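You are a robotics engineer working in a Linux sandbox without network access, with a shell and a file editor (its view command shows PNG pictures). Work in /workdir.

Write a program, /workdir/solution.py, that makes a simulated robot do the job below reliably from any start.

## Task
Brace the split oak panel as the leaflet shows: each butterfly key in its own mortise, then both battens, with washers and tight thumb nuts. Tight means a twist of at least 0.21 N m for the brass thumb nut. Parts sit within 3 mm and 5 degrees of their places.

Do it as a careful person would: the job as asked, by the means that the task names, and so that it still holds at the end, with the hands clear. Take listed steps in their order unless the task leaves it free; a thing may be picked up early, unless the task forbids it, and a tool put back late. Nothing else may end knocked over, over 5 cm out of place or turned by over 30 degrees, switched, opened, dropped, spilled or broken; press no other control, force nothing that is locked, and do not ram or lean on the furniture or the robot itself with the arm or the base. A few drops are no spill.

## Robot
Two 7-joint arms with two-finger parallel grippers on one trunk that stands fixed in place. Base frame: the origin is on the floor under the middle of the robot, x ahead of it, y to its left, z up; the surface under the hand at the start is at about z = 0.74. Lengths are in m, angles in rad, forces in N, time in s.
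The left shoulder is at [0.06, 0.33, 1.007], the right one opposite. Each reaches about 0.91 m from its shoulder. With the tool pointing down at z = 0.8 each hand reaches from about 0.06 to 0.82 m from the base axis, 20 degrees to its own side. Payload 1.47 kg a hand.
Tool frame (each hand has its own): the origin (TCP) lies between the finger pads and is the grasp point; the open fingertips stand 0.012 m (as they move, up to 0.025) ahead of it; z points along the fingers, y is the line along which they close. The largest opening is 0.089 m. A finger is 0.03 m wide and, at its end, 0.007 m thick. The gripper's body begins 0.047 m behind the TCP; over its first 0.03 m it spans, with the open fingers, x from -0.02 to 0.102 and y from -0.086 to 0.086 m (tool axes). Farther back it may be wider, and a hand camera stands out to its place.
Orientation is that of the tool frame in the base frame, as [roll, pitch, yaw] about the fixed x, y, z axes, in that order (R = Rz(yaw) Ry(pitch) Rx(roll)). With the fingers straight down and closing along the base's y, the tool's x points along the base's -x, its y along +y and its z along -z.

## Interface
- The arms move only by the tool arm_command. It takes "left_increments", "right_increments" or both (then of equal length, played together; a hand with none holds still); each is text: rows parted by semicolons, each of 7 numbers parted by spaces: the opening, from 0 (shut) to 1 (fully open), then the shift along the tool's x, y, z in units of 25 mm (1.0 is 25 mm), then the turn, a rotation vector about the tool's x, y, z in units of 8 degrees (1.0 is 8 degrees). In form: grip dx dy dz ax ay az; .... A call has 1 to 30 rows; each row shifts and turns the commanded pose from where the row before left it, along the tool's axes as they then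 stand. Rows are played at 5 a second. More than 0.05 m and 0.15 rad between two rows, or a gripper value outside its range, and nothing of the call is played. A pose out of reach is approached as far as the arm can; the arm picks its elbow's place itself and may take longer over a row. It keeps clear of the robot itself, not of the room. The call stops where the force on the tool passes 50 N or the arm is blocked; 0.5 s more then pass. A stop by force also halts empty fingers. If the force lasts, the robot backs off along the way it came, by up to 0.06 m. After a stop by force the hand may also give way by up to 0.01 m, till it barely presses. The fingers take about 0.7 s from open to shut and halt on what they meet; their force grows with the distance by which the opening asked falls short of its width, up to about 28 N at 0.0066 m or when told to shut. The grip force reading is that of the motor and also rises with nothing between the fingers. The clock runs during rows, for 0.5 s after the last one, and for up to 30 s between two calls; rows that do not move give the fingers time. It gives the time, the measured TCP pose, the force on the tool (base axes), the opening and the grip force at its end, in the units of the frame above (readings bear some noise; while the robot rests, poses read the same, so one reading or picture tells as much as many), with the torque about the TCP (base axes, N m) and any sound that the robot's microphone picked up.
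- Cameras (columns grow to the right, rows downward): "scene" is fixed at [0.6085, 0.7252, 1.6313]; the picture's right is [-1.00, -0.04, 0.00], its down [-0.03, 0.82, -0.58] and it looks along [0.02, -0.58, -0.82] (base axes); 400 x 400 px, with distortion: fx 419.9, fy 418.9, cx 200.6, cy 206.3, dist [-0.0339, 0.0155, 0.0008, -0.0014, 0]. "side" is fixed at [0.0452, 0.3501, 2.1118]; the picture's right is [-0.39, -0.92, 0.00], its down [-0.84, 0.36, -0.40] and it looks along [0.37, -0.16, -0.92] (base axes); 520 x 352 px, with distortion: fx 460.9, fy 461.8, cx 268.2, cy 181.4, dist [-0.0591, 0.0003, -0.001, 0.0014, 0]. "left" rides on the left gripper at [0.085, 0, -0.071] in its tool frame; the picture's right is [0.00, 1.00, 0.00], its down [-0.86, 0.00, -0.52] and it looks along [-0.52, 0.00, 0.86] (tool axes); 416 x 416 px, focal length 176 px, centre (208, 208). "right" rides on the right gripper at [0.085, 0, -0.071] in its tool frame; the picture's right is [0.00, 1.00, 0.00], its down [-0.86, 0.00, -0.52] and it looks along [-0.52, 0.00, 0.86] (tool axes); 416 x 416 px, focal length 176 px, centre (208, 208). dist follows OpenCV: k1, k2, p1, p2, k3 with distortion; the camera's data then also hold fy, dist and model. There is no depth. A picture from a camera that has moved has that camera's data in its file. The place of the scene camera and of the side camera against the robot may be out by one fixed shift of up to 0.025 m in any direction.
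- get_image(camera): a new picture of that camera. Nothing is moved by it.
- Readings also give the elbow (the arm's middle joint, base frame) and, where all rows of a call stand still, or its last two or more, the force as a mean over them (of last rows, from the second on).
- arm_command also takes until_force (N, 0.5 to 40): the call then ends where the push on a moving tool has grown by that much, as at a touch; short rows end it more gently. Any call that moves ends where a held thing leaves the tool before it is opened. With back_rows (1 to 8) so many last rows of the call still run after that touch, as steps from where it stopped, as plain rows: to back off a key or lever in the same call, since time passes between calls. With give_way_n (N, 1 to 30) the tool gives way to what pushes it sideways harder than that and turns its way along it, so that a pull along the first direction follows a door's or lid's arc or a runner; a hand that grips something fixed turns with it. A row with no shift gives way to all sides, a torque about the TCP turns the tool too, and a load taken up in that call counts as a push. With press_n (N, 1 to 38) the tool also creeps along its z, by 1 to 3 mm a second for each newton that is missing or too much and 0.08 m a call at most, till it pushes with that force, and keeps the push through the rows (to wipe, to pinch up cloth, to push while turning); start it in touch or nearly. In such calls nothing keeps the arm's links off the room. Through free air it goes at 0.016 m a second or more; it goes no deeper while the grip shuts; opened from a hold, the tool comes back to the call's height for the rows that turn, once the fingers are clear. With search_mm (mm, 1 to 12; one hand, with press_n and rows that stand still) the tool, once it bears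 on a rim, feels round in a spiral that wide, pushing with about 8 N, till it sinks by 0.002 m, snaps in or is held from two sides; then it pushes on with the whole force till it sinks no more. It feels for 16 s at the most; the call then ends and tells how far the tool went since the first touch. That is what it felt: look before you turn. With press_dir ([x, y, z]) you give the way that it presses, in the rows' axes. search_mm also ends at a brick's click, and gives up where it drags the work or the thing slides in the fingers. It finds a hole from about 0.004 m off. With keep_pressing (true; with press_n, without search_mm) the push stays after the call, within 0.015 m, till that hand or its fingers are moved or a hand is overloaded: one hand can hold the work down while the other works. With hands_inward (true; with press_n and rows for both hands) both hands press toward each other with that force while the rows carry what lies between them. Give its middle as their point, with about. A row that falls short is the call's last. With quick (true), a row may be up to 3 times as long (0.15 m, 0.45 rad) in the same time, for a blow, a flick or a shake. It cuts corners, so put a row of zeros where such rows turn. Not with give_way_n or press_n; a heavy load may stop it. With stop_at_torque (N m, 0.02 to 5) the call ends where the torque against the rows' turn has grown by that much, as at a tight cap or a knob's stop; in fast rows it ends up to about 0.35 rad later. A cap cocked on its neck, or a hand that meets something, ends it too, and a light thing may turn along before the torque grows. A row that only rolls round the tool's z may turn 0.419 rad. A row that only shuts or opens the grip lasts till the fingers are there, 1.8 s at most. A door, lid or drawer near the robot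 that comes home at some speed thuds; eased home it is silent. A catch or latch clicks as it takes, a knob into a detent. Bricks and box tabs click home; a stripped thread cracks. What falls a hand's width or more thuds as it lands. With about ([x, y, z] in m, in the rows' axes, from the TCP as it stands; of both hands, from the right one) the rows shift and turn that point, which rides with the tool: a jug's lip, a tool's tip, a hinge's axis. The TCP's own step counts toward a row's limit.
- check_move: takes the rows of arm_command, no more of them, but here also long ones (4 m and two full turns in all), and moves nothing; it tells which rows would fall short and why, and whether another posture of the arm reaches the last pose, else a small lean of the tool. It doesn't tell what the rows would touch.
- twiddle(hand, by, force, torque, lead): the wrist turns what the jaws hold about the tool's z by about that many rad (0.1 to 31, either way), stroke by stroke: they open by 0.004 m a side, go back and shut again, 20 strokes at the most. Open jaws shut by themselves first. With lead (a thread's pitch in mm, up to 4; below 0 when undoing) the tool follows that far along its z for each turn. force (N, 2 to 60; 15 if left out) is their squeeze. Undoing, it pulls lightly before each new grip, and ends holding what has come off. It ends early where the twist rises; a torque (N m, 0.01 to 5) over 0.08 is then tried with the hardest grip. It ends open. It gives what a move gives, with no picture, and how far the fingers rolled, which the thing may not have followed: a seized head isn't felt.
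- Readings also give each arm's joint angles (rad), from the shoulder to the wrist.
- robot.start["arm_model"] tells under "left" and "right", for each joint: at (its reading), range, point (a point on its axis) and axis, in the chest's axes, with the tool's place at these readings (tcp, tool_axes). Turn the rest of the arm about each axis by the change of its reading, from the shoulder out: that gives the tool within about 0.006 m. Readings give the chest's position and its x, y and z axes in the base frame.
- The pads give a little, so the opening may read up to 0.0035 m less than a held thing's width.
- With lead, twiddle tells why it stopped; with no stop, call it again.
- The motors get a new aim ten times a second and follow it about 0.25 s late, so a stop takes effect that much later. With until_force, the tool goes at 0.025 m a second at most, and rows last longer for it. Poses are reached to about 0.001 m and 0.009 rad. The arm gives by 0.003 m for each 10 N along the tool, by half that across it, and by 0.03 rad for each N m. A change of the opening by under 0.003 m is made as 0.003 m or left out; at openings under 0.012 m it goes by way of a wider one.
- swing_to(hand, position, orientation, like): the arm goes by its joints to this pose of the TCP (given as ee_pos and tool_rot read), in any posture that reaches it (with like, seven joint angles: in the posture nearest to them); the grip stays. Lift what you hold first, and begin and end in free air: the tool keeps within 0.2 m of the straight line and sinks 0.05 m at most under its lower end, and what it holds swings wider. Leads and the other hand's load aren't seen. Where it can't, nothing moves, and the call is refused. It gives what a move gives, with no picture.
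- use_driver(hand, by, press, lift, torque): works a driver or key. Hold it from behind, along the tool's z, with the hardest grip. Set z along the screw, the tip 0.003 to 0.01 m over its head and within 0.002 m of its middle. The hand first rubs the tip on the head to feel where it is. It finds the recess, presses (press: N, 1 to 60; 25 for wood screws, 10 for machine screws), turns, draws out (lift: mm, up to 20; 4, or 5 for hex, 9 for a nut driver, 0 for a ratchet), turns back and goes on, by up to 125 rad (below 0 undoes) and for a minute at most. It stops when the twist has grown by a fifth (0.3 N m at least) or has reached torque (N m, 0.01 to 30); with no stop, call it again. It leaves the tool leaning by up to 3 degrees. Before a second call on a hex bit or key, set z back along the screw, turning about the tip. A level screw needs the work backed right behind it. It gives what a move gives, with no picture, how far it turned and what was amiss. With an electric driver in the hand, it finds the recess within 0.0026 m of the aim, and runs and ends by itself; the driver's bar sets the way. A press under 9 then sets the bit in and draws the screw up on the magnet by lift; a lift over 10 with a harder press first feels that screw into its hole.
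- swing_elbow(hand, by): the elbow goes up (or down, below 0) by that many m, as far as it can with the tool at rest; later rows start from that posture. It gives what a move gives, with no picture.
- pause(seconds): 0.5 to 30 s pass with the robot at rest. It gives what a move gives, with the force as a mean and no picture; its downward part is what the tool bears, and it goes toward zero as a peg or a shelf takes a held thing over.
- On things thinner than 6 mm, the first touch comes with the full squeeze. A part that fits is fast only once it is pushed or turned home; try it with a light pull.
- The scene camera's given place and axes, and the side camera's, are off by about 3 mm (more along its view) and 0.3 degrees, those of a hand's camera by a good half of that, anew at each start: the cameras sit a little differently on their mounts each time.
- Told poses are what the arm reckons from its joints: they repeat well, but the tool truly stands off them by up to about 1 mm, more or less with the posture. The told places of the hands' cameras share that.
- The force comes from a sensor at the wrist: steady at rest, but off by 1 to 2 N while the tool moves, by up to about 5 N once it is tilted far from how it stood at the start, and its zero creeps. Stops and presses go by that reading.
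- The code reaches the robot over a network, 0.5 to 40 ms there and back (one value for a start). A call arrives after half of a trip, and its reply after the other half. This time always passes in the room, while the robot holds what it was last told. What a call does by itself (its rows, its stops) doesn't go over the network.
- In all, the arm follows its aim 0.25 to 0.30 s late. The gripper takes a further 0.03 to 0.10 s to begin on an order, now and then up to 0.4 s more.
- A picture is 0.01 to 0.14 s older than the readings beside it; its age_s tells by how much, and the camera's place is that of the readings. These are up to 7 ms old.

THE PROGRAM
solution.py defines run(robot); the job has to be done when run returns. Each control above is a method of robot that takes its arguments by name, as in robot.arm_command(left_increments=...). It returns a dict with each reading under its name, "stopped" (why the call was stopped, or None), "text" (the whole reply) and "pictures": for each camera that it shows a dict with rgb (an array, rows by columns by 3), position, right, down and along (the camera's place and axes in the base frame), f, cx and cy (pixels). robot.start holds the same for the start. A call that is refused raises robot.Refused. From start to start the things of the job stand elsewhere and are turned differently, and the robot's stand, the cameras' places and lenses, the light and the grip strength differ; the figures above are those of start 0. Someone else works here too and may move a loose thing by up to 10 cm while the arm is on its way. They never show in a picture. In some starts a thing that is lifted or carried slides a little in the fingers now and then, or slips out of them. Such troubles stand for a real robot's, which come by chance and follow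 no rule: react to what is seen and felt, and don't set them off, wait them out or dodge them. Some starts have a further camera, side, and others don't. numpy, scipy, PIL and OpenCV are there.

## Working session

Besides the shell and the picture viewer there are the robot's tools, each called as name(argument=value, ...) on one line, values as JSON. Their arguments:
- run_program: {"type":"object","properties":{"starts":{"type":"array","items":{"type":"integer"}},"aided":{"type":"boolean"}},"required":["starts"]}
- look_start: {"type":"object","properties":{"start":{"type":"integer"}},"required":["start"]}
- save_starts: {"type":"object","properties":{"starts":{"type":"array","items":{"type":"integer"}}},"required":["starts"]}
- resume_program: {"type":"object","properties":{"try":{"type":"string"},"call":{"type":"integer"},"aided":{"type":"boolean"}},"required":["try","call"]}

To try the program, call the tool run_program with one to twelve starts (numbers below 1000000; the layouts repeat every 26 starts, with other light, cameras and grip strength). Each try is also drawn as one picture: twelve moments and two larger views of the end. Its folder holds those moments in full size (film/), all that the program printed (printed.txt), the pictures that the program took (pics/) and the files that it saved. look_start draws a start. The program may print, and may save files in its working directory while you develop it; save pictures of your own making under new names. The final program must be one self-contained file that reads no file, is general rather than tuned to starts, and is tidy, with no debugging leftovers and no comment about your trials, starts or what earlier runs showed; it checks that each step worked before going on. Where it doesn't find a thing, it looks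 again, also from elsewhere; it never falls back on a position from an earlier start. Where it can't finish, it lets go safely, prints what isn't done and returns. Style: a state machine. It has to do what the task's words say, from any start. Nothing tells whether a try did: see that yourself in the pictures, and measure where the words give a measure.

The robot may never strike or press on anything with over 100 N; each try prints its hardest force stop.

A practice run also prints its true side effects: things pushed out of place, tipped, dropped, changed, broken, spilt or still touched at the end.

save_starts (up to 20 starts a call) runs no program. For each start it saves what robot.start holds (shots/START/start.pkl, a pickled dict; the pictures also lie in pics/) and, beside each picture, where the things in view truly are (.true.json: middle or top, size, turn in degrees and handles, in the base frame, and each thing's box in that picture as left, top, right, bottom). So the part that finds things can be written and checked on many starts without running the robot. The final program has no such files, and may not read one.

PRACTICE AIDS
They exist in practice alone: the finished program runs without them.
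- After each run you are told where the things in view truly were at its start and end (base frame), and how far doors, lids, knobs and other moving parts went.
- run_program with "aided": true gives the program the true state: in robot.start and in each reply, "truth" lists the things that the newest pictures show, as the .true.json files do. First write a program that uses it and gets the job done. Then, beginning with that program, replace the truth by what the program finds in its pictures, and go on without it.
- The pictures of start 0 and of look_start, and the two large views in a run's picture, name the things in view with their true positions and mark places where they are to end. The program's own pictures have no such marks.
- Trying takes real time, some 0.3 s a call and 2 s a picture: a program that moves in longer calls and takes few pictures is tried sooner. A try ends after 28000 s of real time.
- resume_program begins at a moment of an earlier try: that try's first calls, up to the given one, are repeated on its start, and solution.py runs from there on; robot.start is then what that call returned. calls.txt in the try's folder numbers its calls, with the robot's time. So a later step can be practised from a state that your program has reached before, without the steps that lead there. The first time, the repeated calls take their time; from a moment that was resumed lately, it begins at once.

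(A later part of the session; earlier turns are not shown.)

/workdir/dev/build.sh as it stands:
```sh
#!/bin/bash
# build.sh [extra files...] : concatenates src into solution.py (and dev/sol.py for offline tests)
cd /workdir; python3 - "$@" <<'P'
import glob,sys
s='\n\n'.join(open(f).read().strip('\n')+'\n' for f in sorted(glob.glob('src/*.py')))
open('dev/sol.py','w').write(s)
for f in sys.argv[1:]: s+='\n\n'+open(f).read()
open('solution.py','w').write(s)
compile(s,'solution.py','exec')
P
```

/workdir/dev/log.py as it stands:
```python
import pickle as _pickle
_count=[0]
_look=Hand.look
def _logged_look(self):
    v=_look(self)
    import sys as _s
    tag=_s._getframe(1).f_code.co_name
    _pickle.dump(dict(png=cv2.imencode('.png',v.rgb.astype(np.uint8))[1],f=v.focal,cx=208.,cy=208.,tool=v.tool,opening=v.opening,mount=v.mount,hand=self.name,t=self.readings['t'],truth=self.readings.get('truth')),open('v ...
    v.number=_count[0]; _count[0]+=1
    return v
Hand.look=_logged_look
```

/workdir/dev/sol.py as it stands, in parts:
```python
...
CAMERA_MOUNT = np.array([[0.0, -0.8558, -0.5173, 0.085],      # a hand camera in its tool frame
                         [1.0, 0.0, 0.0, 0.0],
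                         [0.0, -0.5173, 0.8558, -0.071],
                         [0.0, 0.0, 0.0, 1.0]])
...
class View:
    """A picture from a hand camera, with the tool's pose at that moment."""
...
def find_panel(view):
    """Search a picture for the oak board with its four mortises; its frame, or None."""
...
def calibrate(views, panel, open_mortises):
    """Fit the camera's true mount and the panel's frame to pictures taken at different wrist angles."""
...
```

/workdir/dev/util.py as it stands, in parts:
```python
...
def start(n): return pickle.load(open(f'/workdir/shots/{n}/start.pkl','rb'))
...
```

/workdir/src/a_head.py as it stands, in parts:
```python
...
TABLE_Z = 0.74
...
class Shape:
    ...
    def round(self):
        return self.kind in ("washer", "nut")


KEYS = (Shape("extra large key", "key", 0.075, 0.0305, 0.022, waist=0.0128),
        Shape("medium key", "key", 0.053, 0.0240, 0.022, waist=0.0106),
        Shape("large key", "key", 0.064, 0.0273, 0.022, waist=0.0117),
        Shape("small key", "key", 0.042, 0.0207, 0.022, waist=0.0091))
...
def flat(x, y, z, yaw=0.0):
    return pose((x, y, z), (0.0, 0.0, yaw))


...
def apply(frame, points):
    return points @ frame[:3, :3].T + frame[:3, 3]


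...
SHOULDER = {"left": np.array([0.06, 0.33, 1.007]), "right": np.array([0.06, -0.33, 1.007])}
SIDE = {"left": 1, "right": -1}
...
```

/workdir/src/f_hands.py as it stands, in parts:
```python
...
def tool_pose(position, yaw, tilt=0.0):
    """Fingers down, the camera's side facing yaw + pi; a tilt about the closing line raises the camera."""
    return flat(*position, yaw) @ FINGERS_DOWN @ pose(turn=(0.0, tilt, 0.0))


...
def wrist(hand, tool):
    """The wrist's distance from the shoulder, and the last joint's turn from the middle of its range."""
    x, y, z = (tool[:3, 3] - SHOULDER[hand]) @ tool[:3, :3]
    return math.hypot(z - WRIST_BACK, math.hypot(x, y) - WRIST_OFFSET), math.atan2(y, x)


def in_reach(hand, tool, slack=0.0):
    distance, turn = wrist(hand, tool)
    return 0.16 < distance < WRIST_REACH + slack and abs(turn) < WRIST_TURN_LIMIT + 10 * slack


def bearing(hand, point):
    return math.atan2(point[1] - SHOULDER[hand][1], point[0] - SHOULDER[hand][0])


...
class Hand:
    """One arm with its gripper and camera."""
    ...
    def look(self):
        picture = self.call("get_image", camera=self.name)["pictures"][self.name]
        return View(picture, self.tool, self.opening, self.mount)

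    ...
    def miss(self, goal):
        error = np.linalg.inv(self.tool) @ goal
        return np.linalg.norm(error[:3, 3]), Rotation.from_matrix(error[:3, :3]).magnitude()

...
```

View /workdir/v/a.png

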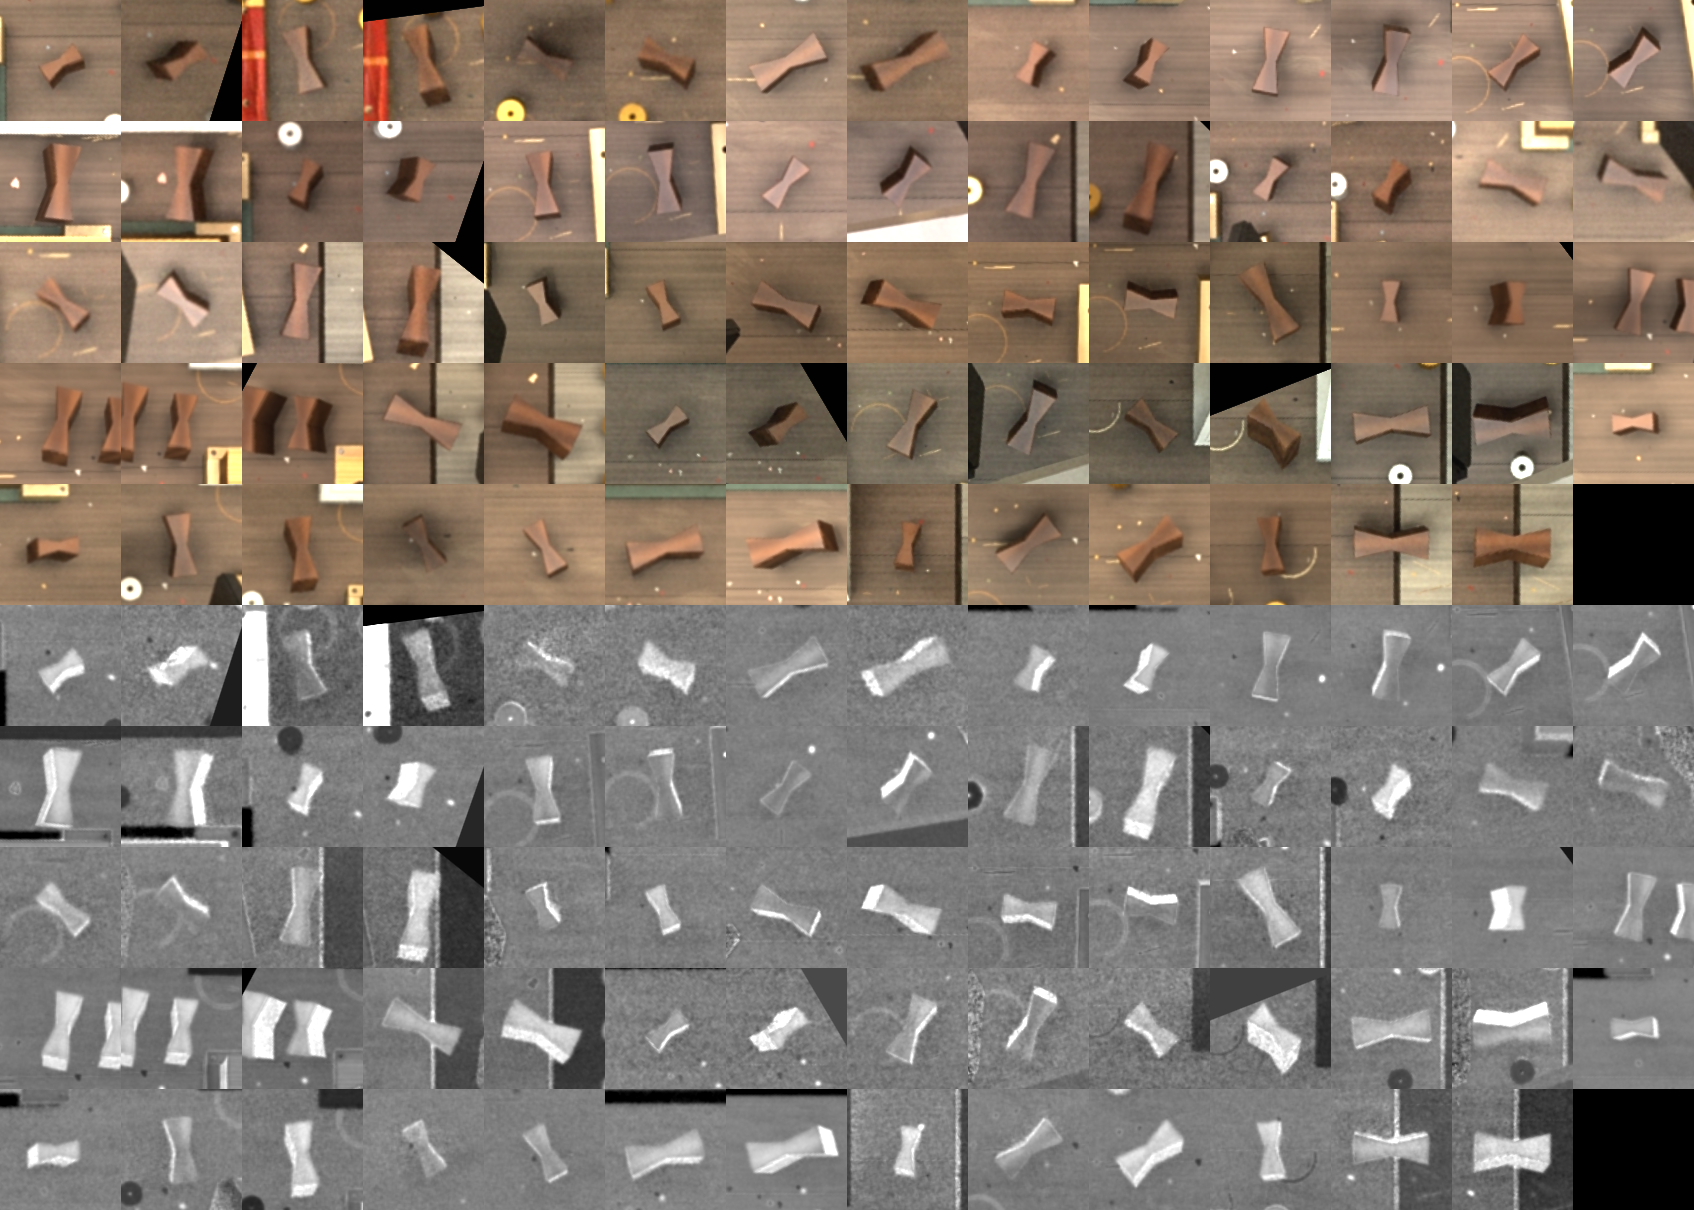

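```bash
cd /workdir && cat >> src/f_hands.py <<'E'


def overhead(hand, spot, height):
    """A pose whose camera looks down on a spot of the table from this height, with the fingers out of the way."""
    yaw = bearing(hand, spot)
    for tilt, outward in ((0.54, 0.0), (0.35, 0.0), (0.15, 0.0), (0.0, 0.03), (0.0, 0.08), (0.0, 0.13)):
        tool = tool_pose((0.0, 0.0, 0.0), yaw + math.pi, tilt)
        tool[:3, 3] = apply(flat(*spot[:2], TABLE_Z + height, yaw), np.array([outward, 0.0, 0.0])) - (tool @ CAMERA_MOUNT)[:3, 3]
        if wrist(hand, tool)[0] > WRIST_NEAREST:
            break
    return tool
E
sed -i 's/^WRIST_REACH = 0.632 .*/WRIST_NEAREST, WRIST_REACH = 0.21, 0.632    # from the shoulder, short of a folded and of a stretched arm/' src/a_head.py
sed -i 's/return 0.16 < distance/return WRIST_NEAREST - 0.04 < distance/' src/f_hands.py
cat > dev/e6.py <<'E'
def cal_poses(n,panel):
    spot=panel[:3,3]+[0,0,0]
    d=SHOULDER[n][:2]-spot[:2]; r=np.linalg.norm(d)
    spot[:2]+=d/r*max(0,r-0.62)
    out=[]
    for turn,tilt in ((-1.3,0.0),(0.0,0.0),(1.3,0.0),(0.0,0.5)):
        yaw=bearing(n,spot)+math.pi+turn
        t=tool_pose(spot+[0,0,0.15],yaw,tilt)
        if tilt: t=overhead(n,spot,0.25)
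        out.append(t)
    return out
def cal(h): return h.look()
def survey(h): return h.look()
def close(h): return h.look()
def run(robot):
    R=dict(robot.start); H={n:Hand(robot,n,R) for n in SIDE}
    T=[t for t in R['truth'] if t['name'].split()[-1] in('key','batten','washer','nut')]
    for n,h in H.items():
        panel=find_panel(View(robot.start['pictures'][n],h.tool,h.opening))
    px,py=panel[:2,3]
    park=lambda n: tool_pose((0.36,SIDE[n]*0.50+0.08*(n=='left'),1.05),math.pi,0.0)
    H['right'].go(park('right'))
    def go(h,g):
        try: h.go(g)
        except Setback as e: print(h.name,np.round(g[:3,3],2),np.round(wrist(h.name,g),2),round(h.turn,2),np.round(h.miss(g),4))
    for n,s in SIDE.items():
        h=H[n]; V=[]
        for g in cal_poses(n,panel):
            go(h,g); V.append(cal(h))
        c=calibrate(V,panel,KEYS)
        if c: h.mount,panel=c; print(np.round(panel[:3,3],4),round(h.turn,2),end=' ')
        else: print('cal failed')
        for dx,dy in ([(0.15,0)] if s>0 else [])+[(0.20,0.28),(0.0,0.29),(-0.19,0.26)]+([(-0.19,0)] if s>0 else []):
            go(h,overhead(n,np.array([px+dx,py+s*dy]),0.26)); survey(h)
        for t in sorted(T,key=lambda t:t['centre'][0]):
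            if (t['centre'][1]>py-0.1)==(s>0):
                go(h,overhead(n,np.array(t['centre']),0.19)); close(h)
        go(h,park(n))
E
dev/build.sh dev/log.py dev/e6.py
```

```text
(no output)
```

run_program(starts=[9,10,11,12,13,14,15,16], aided=true)

```text
start 9: the program ran to its end; ended at 78 s after 63 calls; force stops 0; side effects: none; picture: runs/010_start9/film.png
truly, at the start (base frame, m): small butterfly key middle [0.402, 0.132, 0.751], turned 142.0 degrees; large butterfly key middle [0.551, 0.465, 0.751], turned -95.0 degrees; medium butterfly key middle [0.881, 0.413, 0.751], turned 32.0 degrees; extra large butterfly key middle [0.359, -0.122, 0.751], turned 16.0 degrees; pale batten middle [0.341, 0.313, 0.749], turned -67.0 degrees; pale batten middle [0.588, -0.086, 0.749], turned -86.0 degrees; thick white washer middle [0.704, 0.171, 0.744], turned 158.0 degrees; thick white washer middle [0.718, 0.377, 0.744], turned -109.0 degrees; thick white washer middle [0.578, -0.163, 0.744], turned -117.0 degrees; thick white washer middle [0.706, 0.109, 0.744], turned -91.0 degrees; brass thumb nut middle [0.609, 0.354, 0.748], turned 60.0 degrees; brass thumb nut middle [0.479, 0.477, 0.748], turned -83.0 degrees; brass thumb nut middle [0.718, 0.233, 0.748], turned 25.0 degrees; brass thumb nut middle [0.39, -0.001, 0.748], turned -94.0 degrees; split oak panel middle [0.564, 0.125, 0.776], turned -90.0 degrees; gilt capital middle [0.384, -0.288, 0.748], turned -90.0 degrees
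truly, at the end (base frame, m): small butterfly key middle [0.402, 0.132, 0.751], turned 142.0 degrees; large butterfly key middle [0.551, 0.465, 0.751], turned -95.0 degrees; medium butterfly key middle [0.881, 0.413, 0.751], turned 32.0 degrees; extra large butterfly key middle [0.359, -0.122, 0.751], turned 16.0 degrees; pale batten middle [0.341, 0.313, 0.749], turned -67.0 degrees; pale batten middle [0.588, -0.086, 0.749], turned -86.0 degrees; thick white washer middle [0.704, 0.171, 0.744], turned 158.0 degrees; thick white washer middle [0.718, 0.377, 0.744], turned -109.0 degrees; thick white washer middle [0.578, -0.163, 0.744], turned -117.0 degrees; thick white washer middle [0.706, 0.109, 0.744], turned -91.0 degrees; brass thumb nut middle [0.609, 0.354, 0.748], turned 60.0 degrees; brass thumb nut middle [0.479, 0.477, 0.748], turned -83.0 degrees; brass thumb nut middle [0.718, 0.233, 0.748], turned 25.0 degrees; brass thumb nut middle [0.39, -0.001, 0.748], turned -94.0 degrees; red column middle [0.414, -0.41, 0.79], turned -90.0 degrees; blue column middle [0.469, -0.41, 0.79], turned -90.0 degrees
[0.5637 0.1253 0.7694] -0.75 [0.564  0.1255 0.7699] -0.47

start 10: the program ran to its end; ended at 81 s after 63 calls; force stops 0; side effects: none; picture: runs/010_start10/film.png
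truly, at the start (base frame, m): small butterfly key middle [0.663, -0.075, 0.751], turned -164.0 degrees; large butterfly key middle [0.647, 0.417, 0.751], turned -153.0 degrees; medium butterfly key middle [0.562, 0.424, 0.751], turned 63.0 degrees; extra large butterfly key middle [0.597, -0.081, 0.751], turned -26.0 degrees; pale batten middle [0.407, 0.406, 0.749], turned 96.0 degrees; pale batten middle [0.331, 0.004, 0.749], turned 87.0 degrees; thick white washer middle [0.724, 0.358, 0.744], turned -47.0 degrees; thick white washer middle [0.449, 0.467, 0.744], turned 179.0 degrees; thick white washer middle [0.725, 0.21, 0.744], turned -140.0 degrees; thick white washer middle [0.71, 0.131, 0.744], turned -16.0 degrees; brass thumb nut middle [0.536, 0.503, 0.748], turned 44.0 degrees; brass thumb nut middle [0.737, 0.44, 0.748], turned -142.0 degrees; brass thumb nut middle [0.781, -0.12, 0.748], turned -147.0 degrees; brass thumb nut middle [0.721, 0.056, 0.748], turned 91.0 degrees; split oak panel middle [0.564, 0.175, 0.776], turned -90.0 degrees; gilt capital middle [0.384, -0.238, 0.748], turned -90.0 degrees
truly, at the end (base frame, m): small butterfly key middle [0.663, -0.075, 0.751], turned -164.0 degrees; large butterfly key middle [0.647, 0.417, 0.751], turned -153.0 degrees; medium butterfly key middle [0.562, 0.424, 0.751], turned 63.0 degrees; extra large butterfly key middle [0.597, -0.081, 0.751], turned -26.0 degrees; pale batten middle [0.407, 0.406, 0.749], turned 96.0 degrees; pale batten middle [0.331, 0.004, 0.749], turned 87.0 degrees; thick white washer middle [0.724, 0.358, 0.744], turned -47.0 degrees; thick white washer middle [0.449, 0.467, 0.744], turned 179.0 degrees; thick white washer middle [0.725, 0.21, 0.744], turned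 -140.0 degrees; thick white washer middle [0.71, 0.131, 0.744], turned -16.0 degrees; brass thumb nut middle [0.594, 0.469, 0.748], turned 44.0 degrees; brass thumb nut middle [0.737, 0.44, 0.748], turned -142.0 degrees; brass thumb nut middle [0.781, -0.12, 0.748], turned -147.0 degrees; brass thumb nut middle [0.721, 0.056, 0.748], turned 91.0 degrees; gilt gable middle [0.349, -0.5, 0.767], turned -90.0 degrees; red column middle [0.414, -0.36, 0.79], turned -90.0 degrees
[0.5637 0.1754 0.7701] 0.24 [0.5639 0.1755 0.7704] -0.48

start 11: the program ran to its end; ended at 87 s after 64 calls; force stops 0; side effects: none; picture: runs/010_start11/film.png
truly, at the start (base frame, m): small butterfly key middle [0.713, 0.031, 0.751], turned 173.0 degrees; large butterfly key middle [0.684, 0.523, 0.751], turned 58.0 degrees; medium butterfly key middle [0.72, 0.281, 0.751], turned 5.0 degrees; extra large butterfly key middle [0.492, -0.117, 0.751], turned -5.0 degrees; pale batten middle [0.538, 0.455, 0.749], turned -93.0 degrees; pale batten middle [0.461, -0.02, 0.749], turned -99.0 degrees; thick white washer middle [0.757, 0.515, 0.744], turned -4.0 degrees; thick white washer middle [0.607, 0.556, 0.744], turned -49.0 degrees; thick white washer middle [0.378, 0.113, 0.744], turned -32.0 degrees; thick white washer middle [0.575, -0.093, 0.744], turned 70.0 degrees; brass thumb nut middle [0.713, 0.439, 0.748], turned 137.0 degrees; brass thumb nut middle [0.398, 0.462, 0.748], turned -156.0 degrees; brass thumb nut middle [0.718, 0.124, 0.748], turned 138.0 degrees; brass thumb nut middle [0.725, -0.061, 0.748], turned -2.0 degrees; gilt capital middle [0.504, -0.188, 0.748], turned -90.0 degrees; gilt capital middle [0.444, -0.188, 0.748], turned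 -90.0 degrees
truly, at the end (base frame, m): small butterfly key middle [0.713, 0.031, 0.751], turned 173.0 degrees; large butterfly key middle [0.684, 0.523, 0.751], turned 58.0 degrees; medium butterfly key middle [0.72, 0.281, 0.751], turned 5.0 degrees; extra large butterfly key middle [0.492, -0.117, 0.751], turned -5.0 degrees; pale batten middle [0.538, 0.455, 0.749], turned -93.0 degrees; pale batten middle [0.461, -0.02, 0.749], turned -99.0 degrees; thick white washer middle [0.757, 0.515, 0.744], turned -4.0 degrees; thick white washer middle [0.607, 0.556, 0.744], turned -49.0 degrees; thick white washer middle [0.378, 0.113, 0.744], turned -32.0 degrees; thick white washer middle [0.575, -0.093, 0.744], turned 70.0 degrees; brass thumb nut middle [0.713, 0.439, 0.748], turned 137.0 degrees; brass thumb nut middle [0.398, 0.462, 0.748], turned -156.0 degrees; brass thumb nut middle [0.718, 0.124, 0.748], turned 138.0 degrees; brass thumb nut middle [0.725, -0.061, 0.748], turned -2.0 degrees; gilt gable middle [0.349, -0.45, 0.767], turned -90.0 degrees; gilt cornice middle [0.419, -0.51, 0.748], turned -90.0 degrees
[0.5636 0.2257 0.7688] -0.15 [0.563  0.2264 0.7702] -0.77

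start 12: the program ran to its end; ended at 78 s after 63 calls; force stops 0; side effects: none; picture: runs/010_start12/film.png
truly, at the start (base frame, m): small butterfly key middle [0.836, -0.076, 0.751], turned 117.0 degrees; large butterfly key middle [0.39, 0.411, 0.751], turned -4.0 degrees; medium butterfly key middle [0.472, 0.481, 0.751], turned -172.0 degrees; extra large butterfly key middle [0.35, 0.0, 0.751], turned -164.0 degrees; pale batten middle [0.568, 0.392, 0.749], turned -84.0 degrees; pale batten middle [0.555, -0.07, 0.749], turned 101.0 degrees; thick white washer middle [0.848, 0.441, 0.744], turned -47.0 degrees; thick white washer middle [0.655, 0.537, 0.744], turned 88.0 degrees; thick white washer middle [0.647, -0.133, 0.744], turned -47.0 degrees; thick white washer middle [0.412, -0.043, 0.744], turned -102.0 degrees; brass thumb nut middle [0.655, 0.47, 0.748], turned 28.0 degrees; brass thumb nut middle [0.724, 0.265, 0.748], turned -6.0 degrees; brass thumb nut middle [0.707, 0.053, 0.748], turned 27.0 degrees; brass thumb nut middle [0.724, -0.1, 0.748], turned -121.0 degrees; split oak panel middle [0.564, 0.175, 0.776], turned -90.0 degrees; gilt capital middle [0.384, -0.238, 0.748], turned -90.0 degrees
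truly, at the end (base frame, m): small butterfly key middle [0.836, -0.076, 0.751], turned 117.0 degrees; large butterfly key middle [0.39, 0.411, 0.751], turned -4.0 degrees; medium butterfly key middle [0.472, 0.481, 0.751], turned -172.0 degrees; extra large butterfly key middle [0.35, 0.0, 0.751], turned -164.0 degrees; pale batten middle [0.568, 0.392, 0.749], turned -84.0 degrees; pale batten middle [0.555, -0.07, 0.749], turned 101.0 degrees; thick white washer middle [0.848, 0.441, 0.744], turned -47.0 degrees; thick white washer middle [0.655, 0.537, 0.744], turned 88.0 degrees; thick white washer middle [0.647, -0.133, 0.744], turned -47.0 degrees; thick white washer middle [0.412, -0.043, 0.744], turned -102.0 degrees; brass thumb nut middle [0.655, 0.47, 0.748], turned 28.0 degrees; brass thumb nut middle [0.724, 0.265, 0.748], turned -6.0 degrees; brass thumb nut middle [0.707, 0.053, 0.748], turned 27.0 degrees; brass thumb nut middle [0.724, -0.1, 0.748], turned -121.0 degrees; gilt gable middle [0.349, -0.5, 0.767], turned -90.0 degrees; red column middle [0.414, -0.36, 0.79], turned -90.0 degrees
[0.564  0.1746 0.7704] -0.22 [0.5635 0.1756 0.7688] -0.45

start 13: the program ran to its end; ended at 90 s after 64 calls; force stops 0; side effects: none; picture: runs/010_start13/film.png
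truly, at the start (base frame, m): small butterfly key middle [0.721, -0.052, 0.751], turned -117.0 degrees; large butterfly key middle [0.707, 0.505, 0.751], turned 36.0 degrees; medium butterfly key middle [0.622, 0.496, 0.751], turned -44.0 degrees; extra large butterfly key middle [0.47, -0.104, 0.751], turned 48.0 degrees; pale batten middle [0.45, 0.472, 0.749], turned -94.0 degrees; pale batten middle [0.584, 0.006, 0.749], turned -99.0 degrees; thick white washer middle [0.729, 0.126, 0.744], turned -94.0 degrees; thick white washer middle [0.848, 0.54, 0.744], turned -170.0 degrees; thick white washer middle [0.735, 0.257, 0.744], turned 124.0 degrees; thick white washer middle [0.334, 0.056, 0.744], turned -162.0 degrees; brass thumb nut middle [0.723, 0.358, 0.748], turned -121.0 degrees; brass thumb nut middle [0.788, 0.484, 0.748], turned 72.0 degrees; brass thumb nut middle [0.695, 0.196, 0.748], turned 177.0 degrees; brass thumb nut middle [0.568, -0.08, 0.748], turned 48.0 degrees; gilt capital middle [0.384, -0.188, 0.748], turned -90.0 degrees; gilt capital middle [0.444, -0.188, 0.748], turned -90.0 degrees
truly, at the end (base frame, m): small butterfly key middle [0.721, -0.052, 0.751], turned -117.0 degrees; large butterfly key middle [0.707, 0.505, 0.751], turned 36.0 degrees; medium butterfly key middle [0.622, 0.496, 0.751], turned -44.0 degrees; extra large butterfly key middle [0.47, -0.104, 0.751], turned 48.0 degrees; pale batten middle [0.45, 0.472, 0.749], turned -94.0 degrees; pale batten middle [0.584, 0.006, 0.749], turned -99.0 degrees; thick white washer middle [0.729, 0.126, 0.744], turned -94.0 degrees; thick white washer middle [0.848, 0.54, 0.744], turned -170.0 degrees; thick white washer middle [0.735, 0.257, 0.744], turned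 124.0 degrees; thick white washer middle [0.334, 0.056, 0.744], turned -162.0 degrees; brass thumb nut middle [0.723, 0.358, 0.748], turned -121.0 degrees; brass thumb nut middle [0.788, 0.484, 0.748], turned 72.0 degrees; brass thumb nut middle [0.695, 0.196, 0.748], turned 177.0 degrees; brass thumb nut middle [0.568, -0.08, 0.748], turned 48.0 degrees; gilt gable middle [0.349, -0.45, 0.767], turned -90.0 degrees; gilt cornice middle [0.419, -0.51, 0.748], turned -90.0 degrees
[0.5636 0.2238 0.7699] 0.08 [0.5643 0.2248 0.7698] -0.51

start 14: the program ran to its end; ended at 78 s after 63 calls; force stops 0; side effects: none; picture: runs/010_start14/film.png
truly, at the start (base frame, m): small butterfly key middle [0.758, -0.258, 0.751], turned 123.0 degrees; large butterfly key middle [0.427, 0.319, 0.751], turned -95.0 degrees; medium butterfly key middle [0.595, 0.357, 0.751], turned -88.0 degrees; extra large butterfly key middle [0.372, -0.164, 0.751], turned -62.0 degrees; pale batten middle [0.391, 0.099, 0.749], turned -18.0 degrees; pale batten middle [0.603, -0.198, 0.749], turned -86.0 degrees; thick white washer middle [0.804, 0.312, 0.744], turned -167.0 degrees; thick white washer middle [0.752, 0.354, 0.744], turned -114.0 degrees; thick white washer middle [0.733, -0.013, 0.744], turned -43.0 degrees; thick white washer middle [0.714, 0.105, 0.744], turned -159.0 degrees; brass thumb nut middle [0.651, 0.275, 0.748], turned 24.0 degrees; brass thumb nut middle [0.727, 0.209, 0.748], turned -20.0 degrees; brass thumb nut middle [0.73, -0.119, 0.748], turned -174.0 degrees; brass thumb nut middle [0.641, -0.258, 0.748], turned 117.0 degrees; gilt capital middle [0.504, -0.388, 0.748], turned -90.0 degrees; gilt capital middle [0.444, -0.388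, 0.748], turned -90.0 degrees
truly, at the end (base frame, m): small butterfly key middle [0.758, -0.258, 0.751], turned 123.0 degrees; large butterfly key middle [0.427, 0.319, 0.751], turned -95.0 degrees; medium butterfly key middle [0.595, 0.357, 0.751], turned -88.0 degrees; extra large butterfly key middle [0.372, -0.164, 0.751], turned -62.0 degrees; pale batten middle [0.391, 0.099, 0.749], turned -18.0 degrees; pale batten middle [0.603, -0.198, 0.749], turned -86.0 degrees; thick white washer middle [0.804, 0.312, 0.744], turned -167.0 degrees; thick white washer middle [0.752, 0.354, 0.744], turned -114.0 degrees; thick white washer middle [0.733, -0.013, 0.744], turned -43.0 degrees; thick white washer middle [0.714, 0.105, 0.744], turned -159.0 degrees; brass thumb nut middle [0.651, 0.275, 0.748], turned 24.0 degrees; brass thumb nut middle [0.727, 0.209, 0.748], turned -20.0 degrees; brass thumb nut middle [0.73, -0.119, 0.748], turned -174.0 degrees; brass thumb nut middle [0.641, -0.258, 0.748], turned 117.0 degrees; red column middle [0.414, -0.51, 0.79], turned -90.0 degrees; blue column middle [0.469, -0.51, 0.79], turned -90.0 degrees
[0.5639 0.0249 0.769 ] -0.43 [0.5638 0.0254 0.771 ] -0.13

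start 15: the program ran to its end; ended at 76 s after 63 calls; force stops 0; side effects: none; picture: runs/010_start15/film.png
truly, at the start (base frame, m): small butterfly key middle [0.315, -0.014, 0.751], turned 103.0 degrees; large butterfly key middle [0.525, 0.465, 0.751], turned 67.0 degrees; medium butterfly key middle [0.699, 0.349, 0.751], turned 138.0 degrees; extra large butterfly key middle [0.339, -0.088, 0.751], turned 147.0 degrees; pale batten middle [0.496, 0.369, 0.749], turned -91.0 degrees; pale batten middle [0.614, -0.101, 0.749], turned -95.0 degrees; thick white washer middle [0.711, 0.208, 0.744], turned -125.0 degrees; thick white washer middle [0.657, 0.432, 0.744], turned 168.0 degrees; thick white washer middle [0.41, -0.076, 0.744], turned -118.0 degrees; thick white washer middle [0.823, -0.161, 0.744], turned 127.0 degrees; brass thumb nut middle [0.735, 0.266, 0.748], turned 147.0 degrees; brass thumb nut middle [0.827, 0.411, 0.748], turned -79.0 degrees; brass thumb nut middle [0.727, 0.059, 0.748], turned -57.0 degrees; brass thumb nut middle [0.657, -0.154, 0.748], turned -172.0 degrees; gilt capital middle [0.444, -0.288, 0.748], turned -90.0 degrees; split oak panel middle [0.564, 0.125, 0.776], turned -90.0 degrees
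truly, at the end (base frame, m): small butterfly key middle [0.315, -0.014, 0.751], turned 103.0 degrees; large butterfly key middle [0.525, 0.465, 0.751], turned 67.0 degrees; medium butterfly key middle [0.699, 0.349, 0.751], turned 138.0 degrees; extra large butterfly key middle [0.339, -0.088, 0.751], turned 147.0 degrees; pale batten middle [0.496, 0.369, 0.749], turned -91.0 degrees; pale batten middle [0.614, -0.101, 0.749], turned -95.0 degrees; thick white washer middle [0.711, 0.208, 0.744], turned -125.0 degrees; thick white washer middle [0.657, 0.432, 0.744], turned 168.0 degrees; thick white washer middle [0.41, -0.076, 0.744], turned -118.0 degrees; thick white washer middle [0.823, -0.161, 0.744], turned 127.0 degrees; brass thumb nut middle [0.735, 0.266, 0.748], turned 147.0 degrees; brass thumb nut middle [0.827, 0.411, 0.748], turned -79.0 degrees; brass thumb nut middle [0.727, 0.059, 0.748], turned -57.0 degrees; brass thumb nut middle [0.657, -0.154, 0.748], turned -172.0 degrees; red column middle [0.414, -0.41, 0.79], turned -90.0 degrees; gilt gable middle [0.349, -0.55, 0.767], turned -90.0 degrees
[0.5641 0.1248 0.7701] -0.02 [0.5636 0.1247 0.7693] -0.29

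start 16: the program ran to its end; ended at 77 s after 63 calls; force stops 0; side effects: none; picture: runs/010_start16/film.png
truly, at the start (base frame, m): small butterfly key middle [0.716, -0.059, 0.751], turned -149.0 degrees; large butterfly key middle [0.547, 0.388, 0.751], turned 123.0 degrees; medium butterfly key middle [0.659, 0.414, 0.751], turned 147.0 degrees; extra large butterfly key middle [0.554, -0.212, 0.751], turned 1.0 degrees; pale batten middle [0.386, 0.394, 0.749], turned 101.0 degrees; pale batten middle [0.512, -0.131, 0.749], turned 98.0 degrees; thick white washer middle [0.719, 0.183, 0.744], turned 19.0 degrees; thick white washer middle [0.748, 0.444, 0.744], turned -40.0 degrees; thick white washer middle [0.727, 0.128, 0.744], turned -37.0 degrees; thick white washer middle [0.832, -0.156, 0.744], turned -124.0 degrees; brass thumb nut middle [0.631, 0.346, 0.748], turned 178.0 degrees; brass thumb nut middle [0.812, 0.409, 0.748], turned -177.0 degrees; brass thumb nut middle [0.656, -0.134, 0.748], turned -101.0 degrees; brass thumb nut middle [0.645, -0.197, 0.748], turned -105.0 degrees; split oak panel middle [0.564, 0.125, 0.776], turned -90.0 degrees; gilt capital middle [0.384, -0.288, 0.748], turned -90.0 degrees
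truly, at the end (base frame, m): small butterfly key middle [0.716, -0.059, 0.751], turned -149.0 degrees; large butterfly key middle [0.547, 0.388, 0.751], turned 123.0 degrees; medium butterfly key middle [0.659, 0.414, 0.751], turned 147.0 degrees; extra large butterfly key middle [0.554, -0.212, 0.751], turned 1.0 degrees; pale batten middle [0.386, 0.394, 0.749], turned 101.0 degrees; pale batten middle [0.512, -0.131, 0.749], turned 98.0 degrees; thick white washer middle [0.719, 0.183, 0.744], turned 19.0 degrees; thick white washer middle [0.748, 0.444, 0.744], turned -40.0 degrees; thick white washer middle [0.727, 0.128, 0.744], turned -37.0 degrees; thick white washer middle [0.832, -0.156, 0.744], turned -124.0 degrees; brass thumb nut middle [0.631, 0.346, 0.748], turned 178.0 degrees; brass thumb nut middle [0.812, 0.409, 0.748], turned -177.0 degrees; brass thumb nut middle [0.656, -0.134, 0.748], turned -101.0 degrees; brass thumb nut middle [0.645, -0.197, 0.748], turned -105.0 degrees; red column middle [0.414, -0.41, 0.79], turned -90.0 degrees; blue column middle [0.469, -0.41, 0.79], turned -90.0 degrees
[0.5653 0.126  0.7694] 0.51 [0.5644 0.1255 0.7704] -0.18
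```

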